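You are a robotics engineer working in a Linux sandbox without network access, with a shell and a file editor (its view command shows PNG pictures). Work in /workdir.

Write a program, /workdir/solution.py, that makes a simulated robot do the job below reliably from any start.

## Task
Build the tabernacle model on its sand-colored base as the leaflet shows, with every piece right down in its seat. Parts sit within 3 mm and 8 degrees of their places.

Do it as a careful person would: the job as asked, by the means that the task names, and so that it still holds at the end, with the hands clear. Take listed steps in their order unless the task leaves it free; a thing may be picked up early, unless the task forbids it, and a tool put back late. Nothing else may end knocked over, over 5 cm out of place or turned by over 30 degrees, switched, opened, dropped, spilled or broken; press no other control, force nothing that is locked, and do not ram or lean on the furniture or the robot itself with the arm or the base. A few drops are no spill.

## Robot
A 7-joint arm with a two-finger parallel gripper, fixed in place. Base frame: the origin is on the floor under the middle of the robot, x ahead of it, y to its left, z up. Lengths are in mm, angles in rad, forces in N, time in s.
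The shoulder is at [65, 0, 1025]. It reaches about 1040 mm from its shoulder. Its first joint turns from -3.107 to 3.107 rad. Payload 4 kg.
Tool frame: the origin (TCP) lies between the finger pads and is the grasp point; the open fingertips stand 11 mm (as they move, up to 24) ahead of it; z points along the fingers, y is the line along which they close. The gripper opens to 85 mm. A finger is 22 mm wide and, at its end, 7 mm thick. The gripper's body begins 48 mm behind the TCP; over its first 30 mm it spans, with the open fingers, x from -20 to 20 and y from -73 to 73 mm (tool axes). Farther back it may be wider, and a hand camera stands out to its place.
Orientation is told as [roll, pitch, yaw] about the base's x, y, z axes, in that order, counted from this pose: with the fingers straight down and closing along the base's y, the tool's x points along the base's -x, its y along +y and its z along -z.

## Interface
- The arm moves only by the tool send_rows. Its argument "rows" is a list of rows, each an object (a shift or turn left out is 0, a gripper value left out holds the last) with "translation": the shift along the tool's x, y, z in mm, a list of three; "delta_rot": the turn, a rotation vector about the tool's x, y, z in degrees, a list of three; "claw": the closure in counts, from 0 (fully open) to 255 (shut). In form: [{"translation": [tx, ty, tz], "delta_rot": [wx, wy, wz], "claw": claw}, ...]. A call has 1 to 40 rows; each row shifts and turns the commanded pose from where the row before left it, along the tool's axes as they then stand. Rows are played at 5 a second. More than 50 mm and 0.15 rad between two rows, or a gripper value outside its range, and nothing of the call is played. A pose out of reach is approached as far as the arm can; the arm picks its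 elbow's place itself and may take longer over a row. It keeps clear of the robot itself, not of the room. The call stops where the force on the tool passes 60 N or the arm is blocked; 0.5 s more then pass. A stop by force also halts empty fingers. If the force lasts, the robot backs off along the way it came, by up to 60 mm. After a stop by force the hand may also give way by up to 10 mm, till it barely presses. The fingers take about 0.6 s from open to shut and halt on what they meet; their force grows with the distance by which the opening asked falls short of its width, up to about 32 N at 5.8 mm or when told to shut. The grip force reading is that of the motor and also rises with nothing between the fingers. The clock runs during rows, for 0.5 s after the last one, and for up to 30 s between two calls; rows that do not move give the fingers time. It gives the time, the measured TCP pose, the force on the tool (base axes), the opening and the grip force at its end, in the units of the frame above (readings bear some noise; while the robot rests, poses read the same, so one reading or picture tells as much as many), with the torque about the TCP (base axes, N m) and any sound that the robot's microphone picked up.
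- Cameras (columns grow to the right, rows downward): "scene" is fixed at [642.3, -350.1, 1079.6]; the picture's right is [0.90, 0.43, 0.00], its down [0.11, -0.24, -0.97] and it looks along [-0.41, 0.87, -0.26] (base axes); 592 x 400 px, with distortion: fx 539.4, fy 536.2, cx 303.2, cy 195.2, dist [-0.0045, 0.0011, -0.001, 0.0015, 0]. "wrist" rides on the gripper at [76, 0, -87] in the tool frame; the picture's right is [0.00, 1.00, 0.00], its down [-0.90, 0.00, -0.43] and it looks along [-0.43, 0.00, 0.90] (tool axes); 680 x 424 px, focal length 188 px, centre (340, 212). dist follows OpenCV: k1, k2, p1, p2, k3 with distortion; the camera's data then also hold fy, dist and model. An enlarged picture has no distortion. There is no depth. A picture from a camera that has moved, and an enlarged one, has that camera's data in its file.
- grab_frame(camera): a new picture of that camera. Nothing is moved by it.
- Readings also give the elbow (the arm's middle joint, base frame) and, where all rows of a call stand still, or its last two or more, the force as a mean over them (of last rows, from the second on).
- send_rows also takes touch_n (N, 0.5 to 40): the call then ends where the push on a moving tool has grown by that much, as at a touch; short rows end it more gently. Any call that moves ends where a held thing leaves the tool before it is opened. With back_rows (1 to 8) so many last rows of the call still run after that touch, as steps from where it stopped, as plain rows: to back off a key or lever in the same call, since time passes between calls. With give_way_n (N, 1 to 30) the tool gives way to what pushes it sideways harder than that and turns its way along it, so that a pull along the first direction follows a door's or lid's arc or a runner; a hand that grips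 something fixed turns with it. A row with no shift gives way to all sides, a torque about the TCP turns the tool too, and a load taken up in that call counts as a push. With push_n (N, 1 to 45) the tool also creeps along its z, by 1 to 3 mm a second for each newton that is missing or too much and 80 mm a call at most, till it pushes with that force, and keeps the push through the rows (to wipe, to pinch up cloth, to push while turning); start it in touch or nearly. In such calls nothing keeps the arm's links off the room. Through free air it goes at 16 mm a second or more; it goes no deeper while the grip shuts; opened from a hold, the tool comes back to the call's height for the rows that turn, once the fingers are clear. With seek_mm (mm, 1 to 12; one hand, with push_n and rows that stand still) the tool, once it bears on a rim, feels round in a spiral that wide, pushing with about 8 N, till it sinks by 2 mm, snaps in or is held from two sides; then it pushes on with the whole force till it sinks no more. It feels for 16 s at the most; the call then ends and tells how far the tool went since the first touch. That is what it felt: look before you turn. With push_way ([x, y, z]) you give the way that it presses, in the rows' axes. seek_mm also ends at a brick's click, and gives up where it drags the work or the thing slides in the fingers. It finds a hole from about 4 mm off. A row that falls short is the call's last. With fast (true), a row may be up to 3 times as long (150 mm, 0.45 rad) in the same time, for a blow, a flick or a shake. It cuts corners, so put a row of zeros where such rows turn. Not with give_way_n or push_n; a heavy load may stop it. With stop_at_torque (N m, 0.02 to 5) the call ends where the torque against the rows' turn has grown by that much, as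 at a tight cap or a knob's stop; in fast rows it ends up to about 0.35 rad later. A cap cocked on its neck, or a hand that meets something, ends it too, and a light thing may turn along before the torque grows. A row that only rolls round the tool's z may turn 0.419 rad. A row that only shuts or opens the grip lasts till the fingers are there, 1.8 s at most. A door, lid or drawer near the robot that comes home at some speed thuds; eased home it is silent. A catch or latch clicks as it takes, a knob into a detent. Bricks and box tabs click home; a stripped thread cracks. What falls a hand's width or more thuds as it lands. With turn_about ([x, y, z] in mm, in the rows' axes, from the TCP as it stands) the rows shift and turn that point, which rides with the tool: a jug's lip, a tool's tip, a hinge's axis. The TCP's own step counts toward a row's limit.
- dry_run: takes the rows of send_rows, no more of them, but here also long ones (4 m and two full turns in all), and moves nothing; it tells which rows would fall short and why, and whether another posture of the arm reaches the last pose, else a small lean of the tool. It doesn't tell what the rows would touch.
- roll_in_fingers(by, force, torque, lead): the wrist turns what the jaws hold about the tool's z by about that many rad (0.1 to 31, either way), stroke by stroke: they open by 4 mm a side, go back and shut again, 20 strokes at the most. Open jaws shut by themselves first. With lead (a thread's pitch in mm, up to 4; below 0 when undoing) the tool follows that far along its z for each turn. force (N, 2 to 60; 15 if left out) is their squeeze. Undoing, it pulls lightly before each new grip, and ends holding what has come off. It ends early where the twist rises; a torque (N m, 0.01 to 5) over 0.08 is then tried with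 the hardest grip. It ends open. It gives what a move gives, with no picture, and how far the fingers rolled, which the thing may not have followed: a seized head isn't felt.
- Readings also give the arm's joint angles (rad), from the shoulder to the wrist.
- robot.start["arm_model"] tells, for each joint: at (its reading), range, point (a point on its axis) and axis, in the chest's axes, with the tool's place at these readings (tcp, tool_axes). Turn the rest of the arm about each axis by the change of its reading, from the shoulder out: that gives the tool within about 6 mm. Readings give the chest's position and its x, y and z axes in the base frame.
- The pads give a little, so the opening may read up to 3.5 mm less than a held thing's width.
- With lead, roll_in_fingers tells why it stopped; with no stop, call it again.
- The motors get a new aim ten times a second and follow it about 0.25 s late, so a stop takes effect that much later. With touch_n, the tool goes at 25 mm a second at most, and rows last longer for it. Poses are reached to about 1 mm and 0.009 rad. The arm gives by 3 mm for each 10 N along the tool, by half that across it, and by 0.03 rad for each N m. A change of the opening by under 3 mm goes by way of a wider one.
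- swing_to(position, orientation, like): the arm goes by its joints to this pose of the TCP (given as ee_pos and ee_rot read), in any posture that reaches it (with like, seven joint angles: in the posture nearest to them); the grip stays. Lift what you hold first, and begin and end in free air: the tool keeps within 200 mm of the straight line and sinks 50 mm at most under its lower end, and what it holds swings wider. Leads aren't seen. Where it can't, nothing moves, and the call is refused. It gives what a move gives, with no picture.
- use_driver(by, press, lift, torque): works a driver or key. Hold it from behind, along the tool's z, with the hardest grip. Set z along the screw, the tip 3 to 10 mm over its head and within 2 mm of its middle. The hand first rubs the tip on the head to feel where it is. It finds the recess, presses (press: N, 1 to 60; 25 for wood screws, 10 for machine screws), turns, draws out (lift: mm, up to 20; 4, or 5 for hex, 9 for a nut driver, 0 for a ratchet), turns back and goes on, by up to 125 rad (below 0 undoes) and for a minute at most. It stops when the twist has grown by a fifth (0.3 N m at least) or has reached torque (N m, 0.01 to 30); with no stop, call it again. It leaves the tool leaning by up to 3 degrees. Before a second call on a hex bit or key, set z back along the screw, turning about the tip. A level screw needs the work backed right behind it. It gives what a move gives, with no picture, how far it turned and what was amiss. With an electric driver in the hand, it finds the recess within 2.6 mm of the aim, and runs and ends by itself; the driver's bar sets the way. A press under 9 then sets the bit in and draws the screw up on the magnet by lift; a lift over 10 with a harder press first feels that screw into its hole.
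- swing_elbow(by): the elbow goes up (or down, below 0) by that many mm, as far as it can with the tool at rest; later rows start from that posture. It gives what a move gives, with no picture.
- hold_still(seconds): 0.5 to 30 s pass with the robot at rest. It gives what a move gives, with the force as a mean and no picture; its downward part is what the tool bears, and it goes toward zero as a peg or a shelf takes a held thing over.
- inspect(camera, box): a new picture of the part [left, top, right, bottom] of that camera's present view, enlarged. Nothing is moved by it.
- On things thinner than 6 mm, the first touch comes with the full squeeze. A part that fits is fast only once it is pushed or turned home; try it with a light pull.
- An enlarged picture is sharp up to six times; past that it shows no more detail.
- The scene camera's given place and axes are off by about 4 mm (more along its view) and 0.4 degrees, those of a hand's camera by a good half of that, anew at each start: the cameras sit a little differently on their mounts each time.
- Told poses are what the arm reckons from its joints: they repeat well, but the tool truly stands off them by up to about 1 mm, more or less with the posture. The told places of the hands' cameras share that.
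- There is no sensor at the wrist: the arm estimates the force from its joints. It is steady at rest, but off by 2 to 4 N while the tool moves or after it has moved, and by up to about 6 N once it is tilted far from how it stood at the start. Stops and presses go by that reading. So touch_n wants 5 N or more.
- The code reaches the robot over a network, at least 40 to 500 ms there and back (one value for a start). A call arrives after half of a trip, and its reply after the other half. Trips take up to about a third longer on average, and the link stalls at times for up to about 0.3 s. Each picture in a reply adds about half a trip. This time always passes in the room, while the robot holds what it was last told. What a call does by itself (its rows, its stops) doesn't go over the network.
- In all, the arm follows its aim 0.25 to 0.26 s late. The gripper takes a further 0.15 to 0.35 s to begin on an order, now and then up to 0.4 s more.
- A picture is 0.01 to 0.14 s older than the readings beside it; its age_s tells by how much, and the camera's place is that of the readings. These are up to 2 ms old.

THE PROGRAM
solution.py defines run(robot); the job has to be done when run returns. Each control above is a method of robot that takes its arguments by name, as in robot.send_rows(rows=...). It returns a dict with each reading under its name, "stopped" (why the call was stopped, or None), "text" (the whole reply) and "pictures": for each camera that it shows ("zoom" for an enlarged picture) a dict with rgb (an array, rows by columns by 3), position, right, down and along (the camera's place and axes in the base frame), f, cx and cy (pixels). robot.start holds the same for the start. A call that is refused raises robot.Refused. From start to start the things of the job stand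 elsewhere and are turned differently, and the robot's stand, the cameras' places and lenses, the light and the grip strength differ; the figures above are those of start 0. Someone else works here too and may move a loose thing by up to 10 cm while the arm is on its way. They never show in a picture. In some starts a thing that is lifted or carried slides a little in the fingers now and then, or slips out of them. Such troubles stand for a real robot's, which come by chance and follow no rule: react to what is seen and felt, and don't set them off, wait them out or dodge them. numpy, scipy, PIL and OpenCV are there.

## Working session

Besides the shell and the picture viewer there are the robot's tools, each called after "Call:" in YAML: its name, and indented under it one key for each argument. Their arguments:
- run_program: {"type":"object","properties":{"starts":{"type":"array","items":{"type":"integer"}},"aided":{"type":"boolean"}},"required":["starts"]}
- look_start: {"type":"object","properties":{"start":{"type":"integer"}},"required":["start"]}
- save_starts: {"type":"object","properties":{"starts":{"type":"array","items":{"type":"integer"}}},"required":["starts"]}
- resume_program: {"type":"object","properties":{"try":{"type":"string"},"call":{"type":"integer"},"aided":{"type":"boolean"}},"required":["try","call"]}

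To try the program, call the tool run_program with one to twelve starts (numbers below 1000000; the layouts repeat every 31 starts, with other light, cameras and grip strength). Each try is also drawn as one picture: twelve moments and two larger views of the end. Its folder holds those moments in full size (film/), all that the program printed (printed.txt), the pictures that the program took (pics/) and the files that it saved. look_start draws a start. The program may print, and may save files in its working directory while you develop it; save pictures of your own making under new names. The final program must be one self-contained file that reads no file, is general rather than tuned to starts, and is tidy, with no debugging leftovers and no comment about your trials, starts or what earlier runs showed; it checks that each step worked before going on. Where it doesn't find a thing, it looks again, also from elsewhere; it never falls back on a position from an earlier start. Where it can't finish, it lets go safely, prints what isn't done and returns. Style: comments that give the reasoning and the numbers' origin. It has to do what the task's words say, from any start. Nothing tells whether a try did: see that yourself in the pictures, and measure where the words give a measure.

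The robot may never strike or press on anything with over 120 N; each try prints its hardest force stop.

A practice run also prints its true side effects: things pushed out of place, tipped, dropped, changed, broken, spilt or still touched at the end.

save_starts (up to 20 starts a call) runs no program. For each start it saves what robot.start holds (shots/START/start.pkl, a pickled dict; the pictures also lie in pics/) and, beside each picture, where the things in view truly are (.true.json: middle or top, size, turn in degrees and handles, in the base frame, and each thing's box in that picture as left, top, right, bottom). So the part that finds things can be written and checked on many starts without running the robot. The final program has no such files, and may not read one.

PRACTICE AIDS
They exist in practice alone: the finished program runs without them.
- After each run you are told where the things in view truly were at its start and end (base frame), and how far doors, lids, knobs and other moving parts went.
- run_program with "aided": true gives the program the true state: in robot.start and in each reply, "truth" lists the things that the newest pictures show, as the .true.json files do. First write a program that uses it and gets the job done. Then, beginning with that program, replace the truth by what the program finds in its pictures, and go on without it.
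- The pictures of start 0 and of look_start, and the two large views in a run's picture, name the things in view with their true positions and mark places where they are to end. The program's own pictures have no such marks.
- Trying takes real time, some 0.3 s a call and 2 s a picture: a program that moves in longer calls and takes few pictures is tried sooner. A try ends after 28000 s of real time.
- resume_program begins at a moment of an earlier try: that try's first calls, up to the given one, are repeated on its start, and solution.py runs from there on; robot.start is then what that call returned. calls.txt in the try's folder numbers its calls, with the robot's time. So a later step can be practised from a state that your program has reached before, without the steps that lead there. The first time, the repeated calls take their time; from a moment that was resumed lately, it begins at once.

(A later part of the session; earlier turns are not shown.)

```bash
cd /workdir; cat src/e_plan.py
```

```text
# ----------------------------------------------------------------------------------------------- choosing a grip

FOOT_POINT = 5 * Z      # of a piece: halfway down its seat, where it pivots if it is leant
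LEAN_LIMIT = 6.0        # degrees; 0.6 mm of play a side over a seat's 10 mm depth allows 6.8
PLAY_TO_TAKE, PLAY_TO_LEAVE = 6.0, 3.5      # between each pad and the piece, before the grip and after it
TIGHT_PLAY = 2.2        # for a piece that lies close by something; its place is known to about 1 mm
STEEP = 25              # degrees; with the hand slanted more than this, the arm's posture can go astray


@dataclass
class Surroundings:
    things: list            # (shape, pose) of all that is known
    table: Table
    linkage: Linkage
    failed: list            # tool poses at which something went wrong, so that the next attempt differs

    def room(self, movers):
        return min(gap(movers, self.things), lowest(movers) - self.table.z)

    def crowding(self, movers):
        """A mild cost for coming near the clutter."""
        return sum(ROOM_ENOUGH - shape.distance(apply(inverse(T), self.table.clutter)) for shape, T in movers) / 10


def hand_at(T, opening):
    return [(fingers(round(opening)), T), (WRIST, T)]


@dataclass
class Grip:
    width: float
    piece: np.ndarray       # the piece's pose in the tool's frame
    cost: float

    @property
    def pivot(self):
        return apply(self.piece, FOOT_POINT)

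    @property
    def centre(self):
        """The point of the piece that lies between the pads."""
        return apply(inverse(self.piece), Z * (fingertips(self.width) - 8))

    def tool_for(self, T):
        return T @ inverse(self.piece)

    def stance(self, T, back=0.0):
        """The tool's pose at a piece that is at T, or drawn back from it: upwards, but along the pads."""
        tool = self.tool_for(T)
        return shifted(within_reach(tool, self.pivot), back * unit(Z - tool[:3, 1] * tool[2, 1]))

    def opening(self, T, play):
        """The opening that leaves this play at both pads, also where the hand has to lean and the piece doesn't."""
        aside = apply(inverse(self.tool_for(T)) @ self.stance(T), Z * fingertips(self.width))[1]
        return min(85, self.width + 2 * (play + abs(aside)))


@functools.lru_cache(None)
def grips_of(kind):
    """The ways to hold an upright piece. Straight down is best; a tilt gains reach, or room beside a neighbour.

    A piece that is held off its middle turns when it slides.
    """
    grips = []
    for rank, (width, turn, height) in enumerate(kind.grips):
        for slide, tilt in itertools.product(kind.slides, (0, 10, -10, 20, -20, 30, -30, 38, 45, -45)):
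            # The pads turn about a point 8 mm behind their ends, and their corners stay above `height`.
            centre = height + 8 * np.cos(rad(tilt)) + 11 * abs(np.sin(rad(tilt)))
            tool = pose(turn=Z * rad(turn)) @ pose((slide, 0, centre)) @ pointing(0, rad(tilt)) @ \
                pose(Z * (8 - fingertips(width)))
            cost = 0.6 * rank + 0.5 * np.sqrt(abs(slide)) + (0.06 if tilt > 0 else -0.12) * tilt
            grips.append(Grip(width, inverse(tool), cost))
    return sorted(grips, key=lambda grip: grip.cost)


@functools.lru_cache(None)
def holds_of(kind, awkward=False):
    """The ways to hold a piece that lies any way up: from all round each closing line.

    The more of the pads bears on it the better, but of a piece that lies flat only their corners get hold.
    """
    spots = [(0, 8, 0), (0, 3, 1), (5, 4, 1.5), (-5, 4, 1.5), (8.8, 2.1, 3), (-8.8, 2.1, 3)]    # across, back, cost
    holds = [] if awkward else [replace(grip, cost=grip.cost / 4) for grip in grips_of(kind)]
    for rank, (width, line, centre) in enumerate(kind.awkward if awkward else kind.holds):
        for side, angle, (x, back, cost) in itertools.product((1, -1) if line[2] else (1,), range(0, 360, 15), spots):
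            tool = pose(centre, turn_onto(Y, side * line)) @ pose(turn=Y * rad(angle)) @ \
                pose((-x, 0, back - fingertips(width)))
            if gap(hand_at(tool, width + 2), [(kind.shape, pose())]) > 0.3:
                holds.append(Grip(width, inverse(tool), cost + (4 if awkward else 0.5 * rank) + 0.05 * abs(centre[0])))
    return holds


def posture_cost(grip, T, table_z):
    """How awkward it is for the arm to grip a piece that is at T; infinite if it can't."""
    wanted = grip.tool_for(T)
    slant = slant_of(wanted)
    if slant > 62 or lowest(hand_at(wanted, grip.width)) < table_z + 0.2:
        return np.inf
    tool = within_reach(wanted, grip.pivot)
    lean = np.degrees(np.arccos(min(1, tool[:3, 2] @ wanted[:3, 2])))
    # A hand that leans sideways swings the forearm about the elbow, some 280 mm out, and the last joint with it.
    out, aside, _ = apply(pose(turn=-Z * azimuth(tool[:3, 3])), wrist_centre(tool))
    roll = abs(last_joint(tool) - np.array([0, np.arctan2(aside, max(out - 280, 60))])).max()
    bend = wrist_bend(tool)
    # The last joint stops at 3.05 and the wrist at 2.04; the elbow's swivel, which the arm picks, takes some of that.
    if lean > LEAN_LIMIT or roll > 2.65 or bend > 1.85 or norm(wrist_centre(tool)) < NEAREST:
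        return np.inf
    return lean + 4 * max(0.0, lean - 3) + 0.15 * roll + 2 * max(0.0, roll - 1.8) * (slant > STEEP) + \
        0.2 * max(0.0, slant - 45) + 6 * max(0.0, bend - 1.5)


def stance_cost(kind, grip, T, play, around, bound):
    """What speaks against the hand standing at a piece that is at T; infinite if it can't, or if over the bound."""
    cost = posture_cost(grip, T, around.table.z)
    if cost >= bound:
        return np.inf
    tool = grip.stance(T)
    slant = slant_of(tool)
    cost += 4 * sum(norm((tool - P)[:3, 3]) < 4 and norm(turn_between(tool, P)) < 0.15 for P in around.failed)
    opening = grip.opening(T, play)
    room = ROOM_ENOUGH
    for back in (0, 15, 35):
        hand = hand_at(grip.stance(T, back), opening)
        room = min(room, around.room(hand))
        if room < 0.5 or (slant > 8 and gap(hand, [(kind.shape, T)]) < 0.5):
            return np.inf
    sights = apply(T, kind.shape.points[::12]) + 15 * Z
    eye = apply(tool, CAMERA_ON_TOOL[:3, 3])
    hidden = np.any([shape.hides(apply(inverse(P), sights), apply(inverse(P), eye)) for shape, P in around.things], 0)
    tightness = 0.08 * max(0.0, 9 - room) ** 2 + 6 * max(0.0, 2 - room)
    return cost + tightness + 5 * hidden.mean() + around.crowding(hand_at(tool, opening)) * (1 + (slant / 15) ** 2)


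def best_stance(kind, grip, T, play, around, bound=np.inf):
    """The least cost among the piece's likenesses at T, and that likeness."""
    best = bound, None
    for like in kind.likenesses(T):
        cost = stance_cost(kind, grip, like, play, around, best[0])
        if cost < best[0]:
            best = cost, like
    return best


@dataclass
class Plan:
    grip: Grip
    start: np.ndarray       # the piece's pose where it is taken
    goal: np.ndarray
    cost: float
    play: float             # at the pads when it is taken
    staging: bool = False   # the goal is a place on the table, from which the piece is taken anew

    @property
    def steep(self):
        return max(slant_of(self.grip.tool_for(T)) for T in (self.start, self.goal)) > STEEP

    def workable(self, linkage):
        """Rehearses a steep move, from the view over the piece to the view over its goal."""
        poses = [self.grip.stance(T, back) for T, backs in ((self.start, (100, 0, 30)), (self.goal, (30, 0, 100)))
                 for back in backs]
        return not self.steep or linkage.manages([overhead(self.start), *poses, overhead(self.goal)], self.grip.pivot)


def plan_transfer(kind, start, goal, around, play=PLAY_TO_TAKE):
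    """The best grip that suits both ends, or None."""
    best = None
    for grip in grips_of(kind) if tilt_of(start) < 25 else []:
        bound = (best.cost if best else np.inf) - grip.cost
        if bound <= 0:
            break
        taking, at_start = best_stance(kind, grip, start, play, around, bound)
        if at_start is not None:
            leaving, at_goal = best_stance(kind, grip, goal, PLAY_TO_LEAVE, around, bound - taking)
            plan = Plan(grip, at_start, at_goal, grip.cost + taking + leaving, play)
            if at_goal is not None and plan.workable(around.linkage):
                best = plan
    return best


class Relief:
    """A map of how high things stand over the table round a place, each made broader by a margin."""
    cell, size = 3.0, 500

    def __init__(self, around, centre, margin):
        self.origin = centre[:2] - self.cell * self.size / 2
        heights = np.zeros((self.size, self.size), np.float32)
        solids = [apply(T, solid.corners) for shape, T in around.things for solid in shape.solids]
        solids += list(around.table.clutter[:, None] + [(4, 4, 0), (4, -4, 0), (-4, -4, 0), (-4, 4, 0)])
        for points in sorted(solids, key=lambda points: points[:, 2].max()):
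            cells = np.int32(np.rint((points[:, 1::-1] - self.origin[::-1]) / self.cell))
            cv2.fillConvexPoly(heights, cv2.convexHull(cells), points[:, 2].max() - around.table.z)
        self.heights = grown(heights, round(margin / self.cell))

    def at(self, points):
        cells = ((points[..., :2] - self.origin) / self.cell + 0.5).astype(int).clip(0, self.size - 1)
        return self.heights[cells[..., 0], cells[..., 1]]


def free_places(near, around, count=2):
    """Places on the table that are far from all things and from its edge, and where the hand can tilt every way."""
    relief = Relief(around, near, 0)
    places = relief.origin + relief.cell * np.moveaxis(np.indices(relief.heights.shape), 0, -1)
    clear = relief.cell * cv2.distanceTransform(np.uint8(relief.heights == 0), cv2.DIST_L2, 5)
    merit = np.minimum(clear, 90) + 0.6 * np.minimum(around.table.inset(places), 130) - \
        0.15 * abs(norm(places - SHOULDER[:2], axis=-1) - 520) - 0.04 * norm(places - near[:2], axis=-1)
    for _ in range(count):
        place = places.reshape(-1, 2)[merit.argmax()]
        merit[norm(places - place, axis=-1) < 100] = -np.inf
        yield place


def stages_for(kind, near, around):
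    """The poses in which a piece can be set down on the table, each with a cost for how easily it would tip."""
    for place, (down, tipping) in itertools.product(free_places(near, around), kind.undersides[:5]):
        for yaw in range(0, 360 // (1 if down[2] > -0.99 else kind.turns or 360), 45):
            T = pose(turn=Z * rad(yaw)) @ pose(turn=turn_onto(down, -Z)) @ pose(-kind.shape.middle)
            T = shifted(T, (*place, around.table.z - lowest([(kind.shape, T)])))
            if around.room([(kind.shape, shifted(T, Z * ROOM_ENOUGH))]) > 10:
                yield T, 12 / tipping


def cheapest_chain(taking, leaving, finals):
    """Up to three moves (from place, hold, to place) that lead from place 0 to one with a final cost; or none.

    taking and leaving are tables of costs, by place and hold.
    """
    remaining, levels = finals, []
    for _ in range(3):
        onwards = leaving + remaining[:, None]
        total = taking + onwards.min(axis=0)
        remaining = np.minimum(finals, total.min(axis=1))
        levels.append((remaining < finals, total.argmin(axis=1), onwards.argmin(axis=0)))
    chain, place = [], 0
    for worth_moving, holds, ends in reversed(levels):
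        if worth_moving[place]:
            chain.append((place, holds[place], ends[holds[place]]))
            place = chain[-1][2]
    return chain


def plan_regrasp(kind, start, goal, around, play=PLAY_TO_TAKE):
    """For a piece that no grip takes to its goal: the first of up to three moves after which one does; or None.

    Each move sets it down on the table; taken with the hand tilted one way and left with it tilted the other, it
    has made a quarter turn.
    """
    def possible(holds):
        return [grip for grip in holds if best_stance(kind, grip, start, play, around)[1] is not None]

    holds = holds_of(kind) + possible(holds_of(kind, True))
    if not possible(holds):
        return None
    places, tipping = zip((start, np.inf), *stages_for(kind, apply(start, kind.shape.middle), around))
    finals = np.array([plan.cost if plan else np.inf for plan in
                       [None, *[plan_transfer(kind, T, goal, around) for T in places[1:]]]])
    # A stance is judged by the arm's posture alone until a chain has it; then in full, and the moves are rehearsed.
    costs = np.array([[min(posture_cost(grip, like, around.table.z) for like in likes) for grip in holds]
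                      for likes in map(kind.likenesses, places)])
    effort, judged, refused = np.array([grip.cost + 10 for grip in holds]), {}, []
    while len(refused) < 200 and (chain := cheapest_chain(costs + effort, costs + np.c_[list(tipping)], finals)):
        fresh = {(place, hold) for a, hold, b in chain for place in (a, b)} - set(judged)
        for place, hold in fresh:
            costs[place, hold], judged[place, hold] = best_stance(
                kind, holds[hold], places[place], PLAY_TO_TAKE if place else play,
                replace(around, failed=around.failed + refused))
        if fresh:
            continue
        plans = [Plan(holds[hold], judged[a, hold], judged[b, hold], effort[hold], play, True) for a, hold, b in chain]
        for plan, (a, hold, b) in zip(plans, chain):
            if not plan.workable(around.linkage):       # with another likeness at either end it may be
                refused += [plan.grip.stance(plan.start), plan.grip.stance(plan.goal)]
                del judged[a, hold], judged[b, hold]
                break
        else:
            return plans[0]
    return None


# ---------------------------------------------------------------------------------------------- choosing a route

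CLEARANCE = 14          # under a carried piece, which may slide down in the fingers by a centimetre


def low_route(start, end, grip, shape, around):
    """Tool poses that carry a piece from one pose to another, or to over it where it is hemmed in.

    A piece that falls from high up bounces off the table or into the model, so the route goes round things rather
    than over them and keeps from the table's edge. It has two corners and a stretch on which the hand turns; these
    are drawn by chance, ever closer round the best so far.
    """
    pivot, table = grip.pivot, around.table
    a, b = apply(start, pivot), apply(end, pivot)
    attitude, turn, lean = turning(start, end)
    attitudes = np.array([attitude(s)[:3, :3] for s in np.linspace(0, 1, 65)])
    body = np.concatenate([thinned(apply(grip.piece, shape.points), 6), thinned(fingers(round(grip.width)).points, 11),
                           thinned(WRIST.points, 25)]) - pivot
    bodies = body @ attitudes.transpose(0, 2, 1)
    close, wide = (Relief(around, a, margin) for margin in (6, 18))
    farthest = max(750, *[norm((p - SHOULDER)[:2]) + 10 for p in (a, b)])       # at 750 the hand leans by 6 degrees

    def course(choice, count):
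        """The pivot's places, the shares of the turn, and how many rows each step takes at 10 mm or 0.1 rad a row."""
        corners = np.array([a[:2], choice[0:2], choice[2:4], b[:2]])
        s = np.linspace(0, 3, count)
        places = np.column_stack([np.interp(s, range(4), c) for c in corners.T])
        first, last = np.sort(choice[4:6].clip(0, 2.7))
        shares = ((s - first) / (last + 0.3 - first)).clip(0, 1)
        rows = np.maximum(norm(np.diff(places, axis=0), axis=1) / 10, np.diff(shares) * np.hypot(turn, lean) / 0.1)
        return places, shares, np.r_[0, rows + 1e-6]

    def heights(relief, places, shares):
        offsets = bodies[np.rint(shares * 64).astype(int)]
        return (relief.at(places[:, None] + offsets[..., :2]) - offsets[..., 2]).max(axis=1) + CLEARANCE

    def cost(choice):
        places, shares, rows = course(choice, 46)
        height = heights(close, places, shares)
        fall = 0.8 * height + 0.2 * heights(wide, places, shares)
        radial = places - SHOULDER[:2]
        joint = last_joint(start) + shares * turn - wrapped(np.arctan2(*radial.T[::-1]) - azimuth(a))
        hazard = np.maximum(0, 110 - table.inset(places)) / 25 + np.maximum(0, norm(radial, axis=1) - farthest) + \
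            100 * np.maximum(0, abs(joint) - 2.8)
        return (rows + abs(np.gradient(height)) / 12) @ (fall ** 1.5 * (1 + hazard))

    chance = np.random.default_rng(0)
    choices = [np.r_[(2 * a + b)[:2] / 3, (a + 2 * b)[:2] / 3, 0, 3]]
    rated = []
    for spread in (1, 1, 0.6, 0.4, 0.25, 0.15, 0.1):
        rated = sorted(rated + [(cost(choice), choice) for choice in choices], key=lambda r: r[0])[:5]
        choices = [choice + spread * chance.normal(size=6) * (130, 130, 130, 130, 1.5, 1.5) * (chance.random(6) < 0.7)
                   for _, choice in rated for _ in range(250 // len(rated))]

    places, shares, rows = course(rated[0][1], 900)
    stops = np.searchsorted(np.cumsum(rows), np.linspace(0, rows.sum() - 1e-7, 2 * int(rows.sum()) + 3))
    places, shares = places[stops], shares[stops]
    height = maximum_filter1d(heights(close, places, shares), 5)[::2]       # a row early, as the arm cuts corners
    height[-1] = max(height[-1], b[2] - table.z)
    steps = np.arange(len(height))
    height = (height - 14 * abs(steps[:, None] - steps)).max(axis=1)        # and by 14 mm a row at most
    return [pose((*place, table.z + z)) @ attitude(share) @ pose(-pivot)
            for place, z, share in zip(places[::2], height, shares[::2])]
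```

```bash
cd /workdir; sed -n 1,330p src/f_job.py
```

```text
# -------------------------------------------------------------------------------------------------------- the job

TABLE_GUESS = 740.0     # a table's height, to start the search; the true one is measured on the base
HIGH = 115              # of the travelling hand over the table: 15 over the tallest thing, a long wall on its end
LOOK_FROM = 55          # back from the grip pose; from here the fingers don't hide the piece
HOVER = 5               # of a piece over its seat's mouth, for the last look
FOUND = 0.5             # least rating of a match
WIDTH_TOLERANCE = 2.6   # between the opening read and the piece's width; the pads give a little
MOVES = 14              # for each seat, counting those that fail and those that only turn a piece over
RACK_PITCH = 42         # of the slots for veil, screen and walls
WALL_RACK = Shape(None, [box(120, 304, (0, 16), spacing=3)])
PILLAR_RACK = Shape(None, [box(180, 46, (0, 16), spacing=3)])
BASIN_BLOCK = Shape(None, [lathe([(52, 0), (52, 12)])])
# What to look for in a wide picture, in this order: the cue, its height over the table, and what it may be.
CUES = [('purple', 55, [VEIL]), ('blue', 55, [SCREEN]), ('water', 26, [BASIN]), ('island', 15, FURNITURE),
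        ('copper', 22, [BRONZE, FOOT, BASIN]),
        ('gold', 22, [CHEST, COVER, LAMPSTAND, TABLE, INCENSE, PILLAR, SHORT_WALL, LONG_WALL])]


@dataclass(eq=False)
class Piece:
    kind: Kind
    pose: np.ndarray
    shape: Shape            # what shows of it
    astray: bool = False    # it has left its place in the layout
    studied: bool = False   # its pose comes from several sides

    @property
    def middle(self):
        return apply(self.pose, self.shape.middle)


def corners(shape, T, margin=0.0):
    return apply(T, list(itertools.product(*zip(shape.low - margin, shape.high + margin))))


def misfit(T, goal):
    """How a piece at T is off its goal: sideways and upwards in mm, and its tilt in degrees."""
    off = inverse(goal) @ T
    return norm(apply(off, FOOT_POINT)[:2]), off[2, 3], tilt_of(off)


def sits_right(kind, T, goal):
    """The task allows 3 mm; a tilt of 3 degrees takes a wall's or a pillar's middle 2 mm aside.

    Nothing can be lower than its seat, so a few mm that way are the camera's error.
    """
    aside, up, tilt = misfit(T, goal)
    turn = np.degrees(norm(turn_between(T, kind.nearest_likeness(goal, T))))
    return aside < 2.2 and -6 < up < 3 and turn < 7 and tilt < (3 if kind.shape.high[2] > 60 else 6)


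class Builder:
    def __init__(self, robot):
        self.arm = Arm(robot)
        self.seats = leaflet_order()
        self.base = None
        self.table = None
        self.side_view = False      # whether the fixed camera shows the base well enough to measure with
        self.loose = []             # the pieces found and not yet seated
        self.seated = {}            # seat -> its piece's measured pose in the base's frame
        self.holders = {}           # shape of a rack -> its pose
        self.held = None            # the kind of piece in the fingers
        self.grip = None            # how it sits in them
        self.last_seen = None       # where a piece was before it went missing
        self.stance = None          # the tool pose that the hand was last sent to grip or leave at
        self.failed = []

    # What is known

    @property
    def table_z(self):
        return self.base[2, 3] - BASE_HEIGHT

    def riders(self, but=None):
        return [(seat.kind.seated, T) for seat, T in self.seated.items() if seat is not but]

    def built(self, but=None):
        return [(shape, self.base @ T) for shape, T in self.riders(but)]

    def lying_about(self, but=None):
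        return [(p.shape, p.pose) for p in self.loose if p is not but]

    def pieces(self, but=None):
        return self.built(but) + self.lying_about(but)

    def things(self, but=None):
        return [(BASE, self.base), *self.holders.items(), *self.pieces(but)]

    def surroundings(self, but=None):
        return Surroundings(self.things(but), self.table, self.arm.linkage, self.failed)

    def missing(self, kind):
        """Whether a piece of this kind is still to be seated and isn't located."""
        return sum(s.kind is kind and s not in self.seated for s in self.seats) > sum(p.kind is kind for p in self.loose)

    def goal(self, seat, base=None):
        """Where a piece is to end; one that rests on others follows them, as they have some play in their seats."""
        play = np.mean([self.seated[s][:3, 3] - s.place for s in seat.on], axis=0) * (1, 1, 0) if seat.on else 0 * X
        return (self.base if base is None else base) @ shifted(seat.pose, play.clip(-0.6, 0.6))

    # Getting about with the empty hand

    def raised(self, T):
        """The tool pose, raised so that the hand passes over everything on the table."""
        return shifted(T, Z * max(0, self.table_z + HIGH - lowest(hand_at(T, 0))))

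    def travel(self, target, **options):
        start, end = self.raised(self.arm.tool), self.raised(target)
        dip = max(self.raised(T)[2, 3] - T[2, 3] for T in path(start, end, self.arm.pivot, 40))
        self.arm.move(shifted(start, Z * dip), shifted(end, Z * dip), target, settle=2, **options)

    def go_to_view(self, target):
        """Goes to a pose high over the table. The fingers open wide, out of the picture.

        Up there the arm has room to get back into its usual posture.
        """
        arm = self.arm
        if self.base is not None:
            target = self.raised(target)
            if self.raised(arm.tool)[2, 3] > arm.tool[2, 3] + 3:
                arm.move(self.raised(arm.tool), settle=1)
        if not arm.reach(target, opening=85) or (arm.twist > 0.4 and slant_of(target) < 1):
            arm.swing(target)
            arm.move(target, opening=85)

    def from_aside(self, points):
        """The fixed camera's view, in a list. It looks from low down, so it tells the heights that the hand's can't."""
        return [self.arm.look(points, 5, 'scene')] if self.side_view else []

    # Finding the base, and the cameras' true places

    def base_guesses(self):
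        """Places to look for the base: where the fixed camera suggests it, then all round in front of the robot."""
        view = self.arm.look(camera='scene')
        learn_cast(view, view.lens)
        for _, T in spot_base(view, TABLE_GUESS)[:1]:
            if 300 < norm(T[:2, 3] - SHOULDER[:2]) < 900:
                yield T[:3, 3]
        for angle in rad([45, 0, 85, -45, -85]):
            yield np.array([SHOULDER[0] + 550 * np.cos(angle), 550 * np.sin(angle), TABLE_GUESS + BASE_HEIGHT])

    def sight_base(self, guess):
        """Looks for the base from above a place; gives the view and the base's Fit in it, or None."""
        for _ in range(2):
            self.go_to_view(viewpoint(guess, 380))
            wide = self.arm.look()
            learn_cast(wide, wide.lens)
            spots = spot_base(wide, guess[2] - BASE_HEIGHT, self.holders.items())
            if not spots or spots[0][0] < (0.4 if self.seated else 0.7):
                return None
            T = spots[0][1]
            view = self.arm.look(corners(BASE, T, 15), 4)
            fit = max((fit_base(view, T @ pose(turn=Z * turn), 14, (10, 10, 20, 1, 1, 4), self.riders())
                       for turn in (0, np.pi)), key=lambda fit: fit.support)
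            if fit.support > (0.45 if self.seated else 0.6) and fit.count > 100:    # the pieces shade its rims
                return view, fit
            guess = np.r_[T[:2, 3], guess[2]]
        return None

    def find_base(self):
        first = next(filter(None, map(self.sight_base, self.base_guesses())), None)
        if first is None:
            raise Trouble("the base isn't in sight")
        self.base = first[1].pose
        sightings = [(first[0], self.base)]
        # Opposite yaws tell the camera's offset across the tool, different tilts its offset along it.
        for around, tilt in ((90, 22), (90, -12), (270, -12), (270, 22)):
            self.go_to_view(viewpoint(self.base[:3, 3], 270, around, tilt))
            view = self.arm.look(corners(BASE, self.base), 3)
            fit = fit_base(view, self.base, 16, (10, 10, 10, 1.5, 1.5, 3))
            if fit.support > 0.6:
                sightings.append((view, fit.pose))
        self.base, disagreement = calibrate(sightings, self.arm.lenses['wrist'])
        if len(sightings) < 4 or disagreement > 2:
            raise Trouble("the views of the base don't agree")
        self.side_view = register(self.arm.look(corners(BASE, self.base, 20), 4, 'scene'), self.base)

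    def note_base(self, T):
        self.base = pose((*T[:2, 3], self.base[2, 3]), Z * heading(T))

    def see_base(self, view, others=()):
        """The base's pose in a close view. A piece seen with it then shares the errors of the arm's reckoning.

        The base lies loose, and a piece on its way in may push it by some mm.
        """
        hiding = self.riders(), [*self.lying_about(), *others]
        fit = fit_base(view, self.base, 0, (1.5, 1.5, 0.7, 0.15, 0.15, 0.5), *hiding)
        if fit.count < 40:      # the hand and the pieces hide nearly all of it
            return fit.pose if fit.support > 0.7 else self.base
        if fit.support < 0.7:
            pushed = fit_base(view, self.base, 9, (2, 2, 0.7, 0.15, 0.15, 1), *hiding)
            fit = pushed if pushed.support > fit.support + 0.04 else fit
        if fit.support < 0.35:
            raise Trouble("the base isn't where it was")
        self.note_base(fit.pose)
        return fit.pose

    def relocate_base(self):
        """Looks at the whole base where it was; if it isn't plainly there, seeks it afresh."""
        self.go_to_view(overhead(self.base))
        fit = fit_base(self.arm.look(corners(BASE, self.base, 15), 4), self.base, 14, (3, 3, 0.7, 0.15, 0.15, 2),
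                       self.riders(), self.lying_about())
        sighting = self.sight_base(self.base[:3, 3]) if fit.support < 0.6 else None
        if sighting and sighting[1].support > fit.support + 0.05:
            fit = sighting[1]
        if fit.support < 0.35:
            raise Trouble("the base isn't in sight")
        self.note_base(fit.pose)

    # Finding the pieces

    def identify(self, view, spot, kinds, least):
        """The upright piece that best explains a spot, or None if none has this rating."""
        rated = []
        for kind in kinds:
            floor = self.table_z + kind.rest
            place = (*view.at_height(view.pixels(spot), floor + kind.laid_out.middle[2])[:2], floor)
            reach = 14 + 0.45 * kind.laid_out.radius
            rated.append((*match(view, kind.laid_out, upright_poses(kind, place), reach, self.pieces()), kind))
        score, T, kind = max(rated, key=lambda r: r[0])
        return Piece(kind, T, kind.laid_out) if score > least else None

    def add(self, piece):
        """Notes a piece of the layout, and its holder.

        Veil and screen give the line of their rack, in which the walls follow at the same pitch.
        """
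        self.loose.append(piece)
        curtains = [p.pose for kind in (VEIL, SCREEN) for p in self.loose if p.kind is kind]
        pillars = np.array([p.pose[:3, 3] for p in self.loose if p.kind is PILLAR])
        if piece.kind in (VEIL, SCREEN) and len(curtains) == 2:
            pitch = curtains[1][:3, 3] - curtains[0][:3, 3]
            if abs(norm(pitch) - RACK_PITCH) < 4:
                way = unit(sum(T[:3, 1] * np.sign(T[:3, 1] @ pitch) for T in curtains) + unit(pitch))
                slots = [pose(curtains[1][:3, 3] + way * RACK_PITCH * i, Z * np.arctan2(-way[0], way[1]))
                         for i in range(1, 6)]
                self.loose = [p for p in self.loose if p.kind not in (SHORT_WALL, LONG_WALL)]
                self.loose += [Piece(kind, T, kind.laid_out) for kind, T in zip([SHORT_WALL] + [LONG_WALL] * 4, slots)]
                self.holders[WALL_RACK] = shifted(slots[1], -Z * LONG_WALL.rest)
        elif piece.kind is PILLAR and len(pillars) == 4:
            way = np.linalg.svd(pillars - pillars.mean(axis=0))[2][0]
            self.holders[PILLAR_RACK] = pose(pillars.mean(axis=0) - Z * PILLAR.rest, Z * np.arctan2(way[1], way[0]))
        elif piece.kind is BASIN:
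            self.holders[BASIN_BLOCK] = pose(piece.pose[:3, 3] - Z * BASIN.rest)

    def overviews(self, *first):
        """Wide pictures of the table from one side after another, each with the place that it is aimed at."""
        round_base = [(0, -50, 180), (220, -30, 150), (-220, -30, 210), (0, 70, 270), (0, -130, 90)]
        for place, around in [*[(p, 180) for p in first], *[(apply(self.base, (x, y, 0)), a) for x, y, a in round_base]]:
            place = np.array([*place[:2], self.table_z])
            self.go_to_view(viewpoint(place, 400, around))
            yield self.arm.panorama(), place

    def survey(self):
        """Locates the pieces as they are laid out, and maps the table. Doubtful matches wait for a better view."""
        wides = []
        for wide, centre in self.overviews():
            wides.append(wide)
            close, least = None, max(FOUND, 0.7 - 0.05 * len(wides))
            for cue, height, kinds in CUES:
                if cue == 'gold' and (self.missing(VEIL) or self.missing(SCREEN)):
                    break       # without their rack, the end of a wall might pass for a pillar
                spots = find_spots(wide, cue, self.table_z + height, self.pieces())
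                for spot, _ in sorted(spots, key=lambda s: norm(s[0] - centre) + 4 * s[1])[:20]:
                    sought = list(filter(self.missing, kinds))
                    u, v = np.round(wide.pixels(spot)).astype(int)
                    if sought and norm(spot - centre) < 480 and not grown(wide.draw(self.pieces()), 4)[v, u]:
                        region = spot + np.array(list(both(55, 55, 25)))
                        if close is None or not close.shows(close.pixels(region)).all():
                            close = self.arm.look(region, 4)
                        piece = self.identify(close, spot, sought, least)
                        if piece:
                            self.add(piece)
            if not any(self.missing(seat.kind) for seat in self.seats):
                break
        self.table = map_table(wides[0], self.things(), self.table_z)

    def study(self, spot, kind):
        """Looks at a spot from three sides and with the fixed camera; gives the piece of this kind there, or None."""
        region = spot + np.array(list(both(*[kind.shape.radius + 25] * 2, 35)))
        views = []
        for around, tilt in ((90, -15), (180, 25), (270, -15)):
            self.go_to_view(viewpoint(spot, 240, around, tilt))
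            views.append(self.arm.look(region, 4))
        score, T, shape = fit_anyhow(views + self.from_aside(region), kind, spot, self.table_z, self.pieces())
        return Piece(kind, T, shape, astray=True, studied=True) if score > FOUND else None

    def seek(self, kind):
        """Seeks a piece that fell, was moved or was overlooked, starting from where one was last seen."""
        near, tried = self.base[:3, 3] if self.last_seen is None else self.last_seen, []
        for wide, _ in self.overviews(near):
            spots = [spot for cue in [kind.shape.colour] + ['water'] * (kind is BASIN)
                     for spot, _ in find_spots(wide, cue, self.table_z + 15, self.pieces())
                     if self.table.inset(spot) > -30 and norm((spot - SHOULDER)[:2]) < 850]
            for _ in range(3):
                spots = [spot for spot in spots if all(norm(spot - other) > 30 for other in tried)]
                if spots:
                    tried.append(min(spots, key=lambda spot: norm(spot - near) + 250 * self.table.cluttered(spot)))
                    piece = self.study(tried[-1], kind)
                    if piece:
                        self.loose.append(piece)
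                        self.table = replace(map_table(wide, self.things(), self.table_z), rim=self.table.rim)
                        return

    def measure(self, piece):
        """Measures a piece afresh from close by; tells whether it is still there."""
        view, others = self.arm.look(corners(piece.shape, piece.pose, 16), 5), self.pieces(but=piece)
        yaws = (0, -5, 5, -12, 12) if piece.kind.turns or tilt_of(piece.pose) > 1 else (0,)
        score, T = match(view, piece.shape, [turned_about(piece.middle, Z * rad(yaw)) @ piece.pose for yaw in yaws],
                         15, others)
        studied, piece.studied = piece.studied, False
        if score > FOUND + 0.08:
            piece.pose = piece.kind.nearest_likeness(T, piece.pose)
            return True
        return studied and not is_gone(view, piece.shape, piece.pose, others)       # it may only glare from here

    # Moving one piece

    def choose(self, seat):
        """A piece for the seat and the plan for its next move. One that is astray comes first, then the nearest."""
        goal = self.goal(seat)
        pieces = sorted((p for p in self.loose if p.kind is seat.kind),
                        key=lambda p: (not p.astray, norm(p.pose[:2, 3] - SHOULDER[:2])))
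        astray = [p for p in pieces if p.astray]
        for some in (astray, pieces[len(astray):]):
            for play, planner, piece in itertools.product((PLAY_TO_TAKE, TIGHT_PLAY), (plan_transfer, plan_regrasp), some):
                plan = planner(seat.kind, piece.pose, goal, self.surroundings(but=piece), play)
```

```bash
cd /workdir; sed -n 331,601p src/f_job.py; cat dev/tail.py
```

```text
                if plan:
                    return piece, plan
        self.loose = [p for p in self.loose if p not in astray]     # to be sought and measured anew
        raise Trouble('there is no way to grip it' if pieces else "it isn't in sight")

    def hold(self, kind, grip):
        self.held, self.grip = kind, grip
        self.arm.pivot = grip.pivot if kind else Z * fingertips(self.arm.width)

    def take(self, piece, plan):
        arm, grip = self.arm, plan.grip
        piece.pose, self.stance, self.last_seen = plan.start, grip.stance(plan.start), piece.middle
        opening = grip.opening(piece.pose, plan.play)
        if plan.steep or arm.twist > 0.9:
            self.go_to_view(overhead(piece.pose))
        arm.pivot = Z * fingertips(grip.width)
        self.travel(grip.stance(piece.pose, LOOK_FROM), opening=opening)
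        if not self.measure(piece):
            self.loose.remove(piece)
            raise Trouble("it isn't where it was")
        stance = grip.stance(piece.pose)
        if self.surroundings(but=piece).room(hand_at(stance, opening)) < 0:
            raise Trouble('there is no room for the hand where it stands now')
        # The fingertips come forward as they shut, and have to stay off the table.
        stance = shifted(stance, Z * max(0, self.table_z + 0.2 - lowest(hand_at(stance, grip.width))))
        arm.move(grip.stance(piece.pose, LOOK_FROM - 8), settle=1)
        arm.move(stance, step=5, touch_n=TOUCH)
        if norm((arm.tool - stance)[:3, 3]) > 1:
            arm.move(stance)
        arm.set_opening(0)
        if abs(arm.width - grip.width) > WIDTH_TOLERANCE:
            raise Trouble(f'the fingers closed to {arm.width} mm instead of {grip.width}')
        self.loose.remove(piece)
        # The pads square the piece up and centre it between them; along them it stays where it stood.
        along_pads = (apply(inverse(arm.tool) @ piece.pose, grip.centre) - apply(grip.piece, grip.centre)) * (1, 0, 1)
        self.hold(piece.kind, replace(grip, piece=shifted(grip.piece, along_pads)))
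        arm.move(shifted(arm.tool, Z * 14), step=6, settle=1, touch_n=20)       # gently, out of its rack

    def easiest(self, places, play):
        """Of (pose, cost) pairs, the pose to which the held piece is most easily brought, or None."""
        around, best = self.surroundings(), (np.inf, None)
        for place, cost in places:
            for T in self.held.likenesses(place):
                turn = cost + 0.25 * abs(turning(self.arm.tool, self.grip.tool_for(T))[1])
                total = turn + stance_cost(self.held, self.grip, T, play, around, best[0] - turn)
                if total < best[0]:
                    best = total, T
        return best[1]

    def carry(self, place, offset):
        self.stance, end = self.grip.stance(place), shifted(self.grip.tool_for(place), offset)
        route = low_route(self.arm.tool, end, self.grip, self.held.shape, self.surroundings())
        self.arm.move(route[0], *route, step=20, halts=False)

    def see_grip(self, shape):
        """Measures how the piece sits in the fingers; gives the hand camera's view."""
        if abs(self.arm.width - self.grip.width) > WIDTH_TOLERANCE:
            raise Trouble('it slipped in the fingers')
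        region = corners(self.held.shape, self.arm.tool @ self.grip.piece, 22)
        views = [self.arm.look(region, 3), *self.from_aside(region)]
        fit = fit_held(views, shape, self.grip.piece, self.pieces())
        if fit.support < 0.5 and self.side_view:        # something may stand in the fixed camera's way
            alone = fit_held(views[:1], shape, self.grip.piece, self.pieces())
            fit = alone if alone.support > fit.support + 0.15 else fit
        if fit.support < 0.35:
            raise Trouble("it can't be made out in the fingers")
        self.hold(self.held, replace(self.grip, piece=fit.pose))
        return views[0]

    def see_held(self, seat):
        """Looks at the piece in the fingers and the base together. Gives the piece's pose and its goal's, as seen."""
        kind = self.held
        sunk = (self.arm.tool @ self.grip.piece)[2, 3] < self.goal(seat)[2, 3] + kind.plunge - 1
        view = self.see_grip(kind.seated if sunk else kind.shape)
        piece = view.tool @ self.grip.piece
        return piece, kind.nearest_likeness(self.goal(seat, self.see_base(view, [(kind.shape, piece)])), piece)

    def correction(self, piece, goal, rise):
        """The tool pose that brings the piece, seen at `piece`, to this height over its goal."""
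        return shifted(goal, Z * rise) @ inverse(piece) @ self.arm.tool

    def way_in(self, seat):
        """The level direction in which a piece over its seat gains most room from its neighbours; zero if it has none."""
        over = shifted(self.goal(seat), Z * (seat.kind.plunge + HOVER))

        def room(way):
            return sum(gap([(seat.kind.shape, shifted(over, way * by))], self.built()) for by in (3, 7, 12)) - norm(way)

        return max((self.base[:3, :3] @ (x, y, 0) for x in (0, -1, 1) for y in (0, -1, 1)), key=room)

    def approach(self, seat):
        """Brings the held piece to just over its seat, from the side where there is room."""
        arm, way, hover = self.arm, self.way_in(seat), seat.kind.plunge + HOVER
        goal = self.easiest([(self.goal(seat), 0)], PLAY_TO_LEAVE)
        if goal is None:
            raise Trouble('the grip leaves no room at the seat')
        self.carry(goal, 12 * way + Z * (hover + 9))
        over = shifted(self.correction(*self.see_held(seat), hover), 2 * way)
        arm.move(shifted(over, Z * max(0, arm.tool[2, 3] - over[2, 3])), step=5, settle=1)
        arm.move(over, step=5, touch_n=TOUCH)

    def insert(self, seat):
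        """Aims the piece by sight and lowers it into its seat. Gives its pose and its goal's, as seen at the end."""
        arm, plunge = self.arm, seat.kind.plunge
        for _ in range(3):
            piece, goal = self.see_held(seat)
            over, home = (self.correction(piece, goal, rise) for rise in (plunge + 3, -2))
            arm.move(over, step=3, settle=2)
            arm.reach(home, step=2, touch_n=TOUCH)
            piece, goal = self.see_held(seat)
            aside, up, _ = misfit(piece, goal)
            if aside < 4 and 2 <= up < plunge + 2:
                arm.wiggle()
                arm.reach(shifted(arm.tool, -Z * (up + 1)), step=2, touch_n=TOUCH)
                piece, goal = self.see_held(seat)
                aside, up, _ = misfit(piece, goal)
            if aside < 2.5 and up < 2:
                return piece, goal
            arm.move(shifted(arm.tool, Z * max(2, plunge + HOVER - up)), step=4)
        raise Trouble("it won't go down into its seat")

    def let_go(self, piece, goal):
        """Opens and draws back. A wall that went in leaning would stay so; the loosened fingers set it upright."""
        arm, width, closing_line = self.arm, self.grip.width, self.arm.tool[:3, 1]
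        lean = apply(goal - piece, self.grip.centre) @ closing_line
        self.last_seen = apply(piece, self.held.shape.middle)
        self.hold(None, None)
        if abs(lean) > 1:
            arm.set_opening(width + 4)
            arm.reach(shifted(arm.tool, closing_line * np.clip(lean, -7, 7)), step=2)
        arm.set_opening(width + 2 * PLAY_TO_LEAVE)
        arm.move(shifted(arm.tool, Z * 25), shifted(arm.tool, Z * LOOK_FROM), step=12)

    def set_down(self, place=None):
        """Sets the held piece down on the table: at a given place, or else where that is easiest, upright if it can be."""
        arm, kind = self.arm, self.held
        here = arm.tool @ self.grip.piece
        if place is None:
            stages = stages_for(kind, apply(here, kind.shape.middle), self.surroundings())
            place = self.easiest([(T, cost + tilt_of(T)) for T, cost in stages], PLAY_TO_TAKE)
        if place is None:
            raise Trouble('there is no place to set it down')
        self.carry(place, Z * CLEARANCE)
        with contextlib.suppress(Trouble):      # if it can't be made out, the touch still finds the table
            self.see_grip(kind.shape)
        down = self.grip.stance(place)
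        arm.move(shifted(down, Z * max(8, arm.tool[2, 3] - down[2, 3])), step=5, settle=1)
        arm.reach(shifted(down, -Z * 3), step=2, touch_n=TOUCH)
        self.loose.append(Piece(kind, place, kind.shape, astray=True))
        self.let_go(place, place)

    def see_seated(self, seat, view):
        """Measures the piece in a seat. Gives its Fit, in the base's frame, and whether it is right down in the seat."""
        shape = seat.kind.seated
        base = self.see_base(view, [(shape, self.goal(seat))])
        fit = fit_seated(view, shape, self.goal(seat, base), self.pieces(but=seat))
        right = fit.support > 0.35 and sits_right(seat.kind, fit.pose, self.goal(seat, base))
        return replace(fit, pose=inverse(base) @ fit.pose), right

    def advance(self, seat):
        """One move towards filling the seat."""
        piece, plan = self.choose(seat)
        self.take(piece, plan)
        if plan.staging:
            self.set_down(plan.goal)
            return
        self.approach(seat)
        self.let_go(*self.insert(seat))
        fit, right = self.see_seated(seat, self.arm.look(corners(seat.kind.seated, self.goal(seat), 30), 3.5))
        if not right:
            raise Trouble("it doesn't seem to sit right after the release")
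        self.seated[seat] = fit.pose

    def free_hand(self):
        """Sets down what the hand holds, opens it and lifts it clear."""
        arm = self.arm
        if self.held and arm.width > 2:
            arm.reach(shifted(arm.tool, Z * 14), step=5, settle=1)
            self.set_down()
        if self.held:
            self.last_seen = apply(arm.tool @ self.grip.piece, self.held.shape.middle)
            self.hold(None, None)
        arm.set_opening(arm.width + 2 * PLAY_TO_LEAVE)
        arm.reach(self.raised(arm.tool), step=10)

    def take_stock(self, seat):
        """Seeks the seat's piece if it is missing. It may turn out to be in the seat."""
        if self.missing(seat.kind):
            self.seek(seat.kind)
        for piece in self.loose:
            if piece.kind is seat.kind and sits_right(seat.kind, piece.pose, self.goal(seat)):
                self.loose.remove(piece)
                self.seated[seat] = inverse(self.base) @ piece.pose
                return

    def fill(self, seat):
        """Moves the seat's piece until it is seated; gives up early if three times running no move comes about."""
        troubled, idle, self.failed = False, 0, []
        for _ in range(MOVES):
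            try:
                if troubled:
                    self.free_hand()
                    self.relocate_base()
                troubled, self.stance = False, None
                self.take_stock(seat)
                if seat not in self.seated:
                    self.advance(seat)
                if seat in self.seated:
                    return
            except Trouble as trouble:
                print(f'{seat.kind.name}: {trouble}')
                troubled = True
                self.failed += [] if self.stance is None else [self.stance]
            idle = idle + 1 if self.stance is None else 0
            if idle == 3:
                break
        raise Trouble(f'the {seat.kind.name} could not be seated')

    # The whole

    def review(self):
        """Looks over the finished model from up to four sides. Gives the seats whose pieces look wrong from them all.

        A piece that carries another is mostly hidden by it, and is right if that one is.
        """
        doubtful = [seat for seat in self.seats if not any(seat in other.on for other in self.seats)]
        for around, tilt in ((180, 0), (90, 10), (270, 10), (180, 25)):
            if doubtful:
                self.go_to_view(viewpoint(apply(self.base, (-20, 0, 30)), 260, around, tilt))
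                view = self.arm.look(corners(BASE, shifted(self.base, Z * 40)), 3)
                with contextlib.suppress(Trouble):
                    doubtful = [seat for seat in doubtful if not self.see_seated(seat, view)[1]]
        return doubtful

    def build(self):
        for attempt in range(3):
            try:
                self.find_base()
                self.survey()
                break
            except Trouble:
                if attempt == 2:
                    raise
        for seat in self.seats:
            self.fill(seat)
        for seat in self.review():
            del self.seated[seat]
            self.last_seen = apply(self.goal(seat), seat.kind.shape.middle)
            self.fill(seat)

    def withdraw(self):
        """Ends with the hand empty and clear. What can't be carried to a free place is lowered where it is."""
        if self.table is None:
            return
        with contextlib.suppress(Trouble):
            self.free_hand()
        if self.held:
            self.arm.reach(shifted(self.arm.tool, Z * (self.table_z - self.arm.tool[2, 3])), step=4, touch_n=TOUCH)
            self.hold(None, None)
            self.free_hand()


def run(robot):
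    builder = Builder(robot)
    try:
        builder.build()
    except Trouble as trouble:
        undone = ', '.join(seat.kind.name for seat in builder.seats if seat not in builder.seated)
        print(f'Stopped: {trouble}. Not done: {undone}')
    with contextlib.suppress(Trouble):
        builder.withdraw()

# ---- development harness (not part of the final program)
import time as _time, pickle as _pickle, traceback as _tb, builtins as _bi, os as _os
np.set_printoptions(suppress=True, precision=2, linewidth=200)
DROPS = lambda kind: 0.2; DROP_SEED = 1; CAP = 4300
_LOG = open('log.txt', 'w'); _CALLS = []; _T0 = _time.time(); _B = [None]
def _log(*a):
    _bi.print('[%d]' % len(_CALLS), *a, file=_LOG, flush=True)
def print(*a):
    _bi.print(('[%d] ' % len(_CALLS) + ' '.join(map(str, a)))[:100]); _log('PRINT', *a)
def _six(T): return np.r_[T[:3, 3], np.degrees(cv2.Rodrigues(T[:3, :3].copy())[0].ravel())]
class _Rec:
    def __init__(s, r): s._r = r; s.start = r.start; s.Refused = r.Refused
    def __getattr__(s, name):
        f = getattr(s._r, name)
        def g(**kw):
            t = _time.time()
            if t - _T0 > CAP: raise SystemExit('cap')
            try: out = f(**kw)
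            except s.Refused as e:
                _log('REFUSED', name, e); raise
            rec = {k: v for k, v in out.items() if k != 'pictures'}
            rec['pictures'] = {c: {k: v for k, v in p.items() if k != 'rgb'} for c, p in (out.get('pictures') or {}).items()}
            _CALLS.append((name, kw, rec)); _pickle.dump(_CALLS[-1], _CF); _CF.flush()
            if name != 'inspect':
                _log('   ', name, len(kw.get('rows', [])), {k: v for k, v in kw.items() if k != 'rows'}, out.get('ee_pos'), 'F', out.get('force'), 'w', out.get('gripper_width'), 'q357', [round(x, 1) for x in out.get('joint angles', [0])[2::2]], out.get('stopped') or '', *[l for l in out.get('text', '').split('\n') if 'sound' in l.lower() or 'hear' in l.lower()])
            _truth(out)
            return out
        return g
_TR = {}
def _truth(out):
    tr = out.get('truth')
    if not tr: return
    if isinstance(tr, dict): tr = tr.get('things', tr)
    for t in tr:
        c = np.array(t['centre']); old = _TR.setdefault(t['name'], [])
        if not any(norm(c - o[0]) < 2.5 and abs(t['tilt'] - o[1]) < 3 for o in old):
            _log('  TRUE', t['name'], c, t['yaw'], 'tilt', t['tilt']); old.append((c, t['tilt']))
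def _name(shape):
    for k in {s.kind for s in leaflet_order_0}:
        if shape in (k.shape, k.seated, k.laid_out): return k.name
    return 'base' if shape is BASE else '?'
leaflet_order_0 = leaflet_order()
_CF = open('calls.seq', 'wb'); _OF = open('over.seq', 'wb')
def _over(view, shape, T, tag, others=()):
    if not _SAVE: return
    p = view.patch(apply(T, shape.middle), shape.radius + 10, 9); k = min(3., 400 / max(p.rgb.shape[:2]))
    im = cv2.resize(p.rgb.clip(0, 255).astype(np.uint8), None, fx=k, fy=k, interpolation=cv2.INTER_CUBIC)
    for u in (p.pixels(apply(T, p.edges(shape, T, others)[0])) + .5) * k - .5: cv2.circle(im, (int(round(u[0])), int(round(u[1]))), 0, (255, 0, 0), -1)
    t = '%d %s' % (len(_CALLS), tag); cv2.putText(im, t, (3, 14), 0, .45, (0, 0, 0), 3); cv2.putText(im, t, (3, 14), 0, .45, (255, 255, 255), 1)
    _pickle.dump((len(_CALLS), tag, cv2.imencode('.jpg', im[..., ::-1])[1]), _OF); _OF.flush()
_SAVE = True
def _wrap(name, after, owner=None):
    f = getattr(owner, name) if owner else globals()[name]
    def g(*a, **k):
        t = _time.process_time(); out = f(*a, **k); after(out, _time.process_time() - t, *a, **k); return out
    setattr(owner, name, g) if owner else globals().__setitem__(name, g)
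def _a_match(o, t, view, shape, seeds, reach, others=(), *a, **k):
    if o[0] > .3:
        _log('  match', _name(shape), '%.2f' % o[0], _six(o[1]), 'moved', (o[1] - seeds[0])[:2, 3], 't%.1f' % t); _over(view, shape, o[1], 'match %s %.2f' % (_name(shape), o[0]), others)
_wrap('match', _a_match)
def _a_held(o, t, views, shape, grip, others=(), *a, **k):
    d = o.pose @ inverse(grip)
    _log('  held', _name(shape), '%.2f' % o.support, o.count, 'dfoot', apply(o.pose, FOOT_POINT) - apply(grip, FOOT_POINT), 'drot', _six(d)[3:], 'nv', len(views), 't%.1f' % t)
    for v in views: _over(v, shape, views[0].tool @ o.pose, 'held %s %.2f' % (_name(shape), o.support), others)
_wrap('fit_held', _a_held)
_wrap('fit_base', lambda o, t, view, T, *a, **k: _log('  base', '%.2f' % o.support, o.count, _six(inverse(T) @ o.pose), 't%.1f' % t))
_wrap('calibrate', lambda o, t, s, lens: _log('CAL', _six(lens.mount), _six(o[0]), o[1], lens.cast, lens.brightness))
_wrap('misfit', lambda o, t, T, goal: _log('  misfit', np.array(o), (inverse(goal) @ T)[:3, 3]))
def _a_plan(o, t, kind, *a, **k):
    if _IN[0]: return
    if o is None: return _log('PLAN', kind.name, None, 't%.1f' % t)
    if o.play < 5: _log('TIGHT')
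    g = o.grip; tl = inverse(g.piece); le = [np.degrees(norm(turn_between(g.tool_for(T), within_reach(g.tool_for(T), g.pivot)))) for T in (o.start, o.goal)]
    _log('PLAN', kind.name, 'cost %.1f w%g tilt %.0f slide %.0f lean %.1f/%.1f t%.1f rt%.0f' % (o.cost, g.width, 180 - tilt_of(tl), g.centre[0], *le, t, _time.time() - _T0), o.start[:3, 3])
    if o.staging: _log('  STAGE slants %.0f %.0f' % tuple(180 - tilt_of(g.tool_for(T)) for T in (o.start, o.goal)), 'up', o.start[2, :3], o.goal[2, :3], 'centre', g.centre, 'to', o.goal[:3, 3])
_wrap('plan_transfer', _a_plan)
_IN = [False]; _pr = plan_regrasp
def plan_regrasp(*a):
    _IN[0] = True
    try: return _pr(*a)
    finally: _IN[0] = False
_wrap('plan_regrasp', _a_plan)
_wrap('register', lambda o, t, v, b: _log('SCENE', _six(v.lens.mount), v.lens.cast, v.lens.brightness, o))
def _a_any(o, t, views, kind, spot, z, others):
    _log('ANYHOW', kind.name, '%.2f' % o[0], 'mid', apply(o[1], kind.shape.middle), 'up', o[1][2, :3], 'spot', spot, 't%.1f' % t)
    _pickle.dump((len(_CALLS), kind.name, spot, z, [(_name(s), s in [k.kind.shape for k in leaflet_order_0], T) for s, T in others]), _AF); _AF.flush()
    for v in views: _over(v, o[2], o[1], 'any %s %.2f' % (kind.name, o[0]), others)
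_AF = open('any.seq', 'wb'); _wrap('fit_anyhow', _a_any)
def _a_route(o, t, start, end, grip, shape, around):
    p = np.array([apply(T, grip.pivot) for T in o]); h = p[:, 2] - around.table.z - 5
    _log('ROUTE', len(o), 'h', h[::max(1, len(h) // 10)].round().astype(int), 'end %.0f' % h[-1], 't%.1f' % t)
    r = Relief(around, p[0], 0); im = cv2.applyColorMap((r.heights * 2.5).clip(0, 255).astype(np.uint8), cv2.COLORMAP_VIRIDIS)
    g = r.origin + r.cell * np.moveaxis(np.indices(r.heights.shape), 0, -1); im[around.table.inset(g) < 0] = 30
    for q in p: cv2.circle(im, tuple(int(x) for x in ((q[:2] - r.origin) / r.cell)[::-1]), 1, (0, 0, 255), -1)
    c = ((around.things[0][1][:2, 3] - r.origin) / r.cell).astype(int).clip(150, 350)
    _pickle.dump((len(_CALLS), 'route', cv2.imencode('.png', im[c[0] - 150:c[0] + 150, c[1] - 150:c[1] + 150])[1]), _OF); _OF.flush()
_wrap('low_route', _a_route)
_wrap('wiggle', lambda o, t, a: _log('WIGGLE'), Arm)
# injected drops: DROPS = chance per seat that its first carry is cut short by opening the fingers
_done = set(); _carry = Builder.carry; _rng = [None]
def _carry_drop(b, place, offset):
    seat = next(s for s in b.seats if s not in b.seated and s not in _done_fail)
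    if _rng[0] is None: _rng[0] = np.random.default_rng(int(abs(b.base[0, 3] * 1000)) + DROP_SEED)
    first = seat not in _done; _done.add(seat)
    if not first or _rng[0].random() > DROPS(seat.kind): return _carry(b, place, offset)
    arm = b.arm; route = low_route(arm.tool, shifted(b.grip.tool_for(place), offset), b.grip, b.held.shape, b.surroundings())
    k = int(_rng[0].integers(1, len(route) - 1)); rows, last = [], arm.tool
    for target in [route[0], *route[:k + 2]]:
        for T in path(last, target, arm.pivot, 20): rows += rows_between(last, T); last = T
    rows[max(0, len(rows) - 4)]['claw'] = claw(arm.width + 8)
    rows = rows[:-30], rows[-30:]
    _log('INJECT', seat.kind.name, k, len(route))
    for r in rows:
        if r: arm.send(r)
    arm.reach(shifted(arm.tool, Z * 30), step=15); arm.set_opening(0); arm.reach(shifted(arm.tool, -Z * 0.1))
    raise Trouble('injected drop')
_done_fail = set(); _fill = Builder.fill
def _fill_on(b, seat):
    try:
        if any(s in _done_fail for s in seat.on): raise Trouble('x')
        _fill(b, seat)
    except Trouble as e:
        print('GAVE UP', seat.kind.name); _done_fail.add(seat)
        b.withdraw()
if DROPS: Builder.carry = _carry_drop; Builder.fill = _fill_on; _review = Builder.review; Builder.review = lambda b: [] if _done_fail else _review(b)
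def _a_seen(o, t, b, seat, view):
    _log('CHECK', seat.kind.name, o[1], '%.2f' % o[0].support, o[0].count, 't%.1f' % t); _over(view, seat.kind.seated, b.base @ o[0].pose, 'check %s %s %.2f' % (seat.kind.name, o[1], o[0].support), b.pieces(but=seat))
_wrap('see_seated', _a_seen, Builder)
_wrap('add', lambda o, t, b, p: _log('FOUND', p.kind.name, p.pose[:3, 3], np.degrees(heading(p.pose)).round(1)), Builder)
_wrap('__init__', lambda o, t, b, r: _B.__setitem__(0, b), Builder)
_run = run
def run(robot):
    try:
        _run(_Rec(robot))
    except BaseException:
        _log(_tb.format_exc()); _bi.print(_tb.format_exc()[-400:])
    finally:
        _bi.print('seated', len(_B[0].seated), 'calls', len(_CALLS), 'real %.0f cpu %.0f' % (_time.time() - _T0, _time.process_time()))
```

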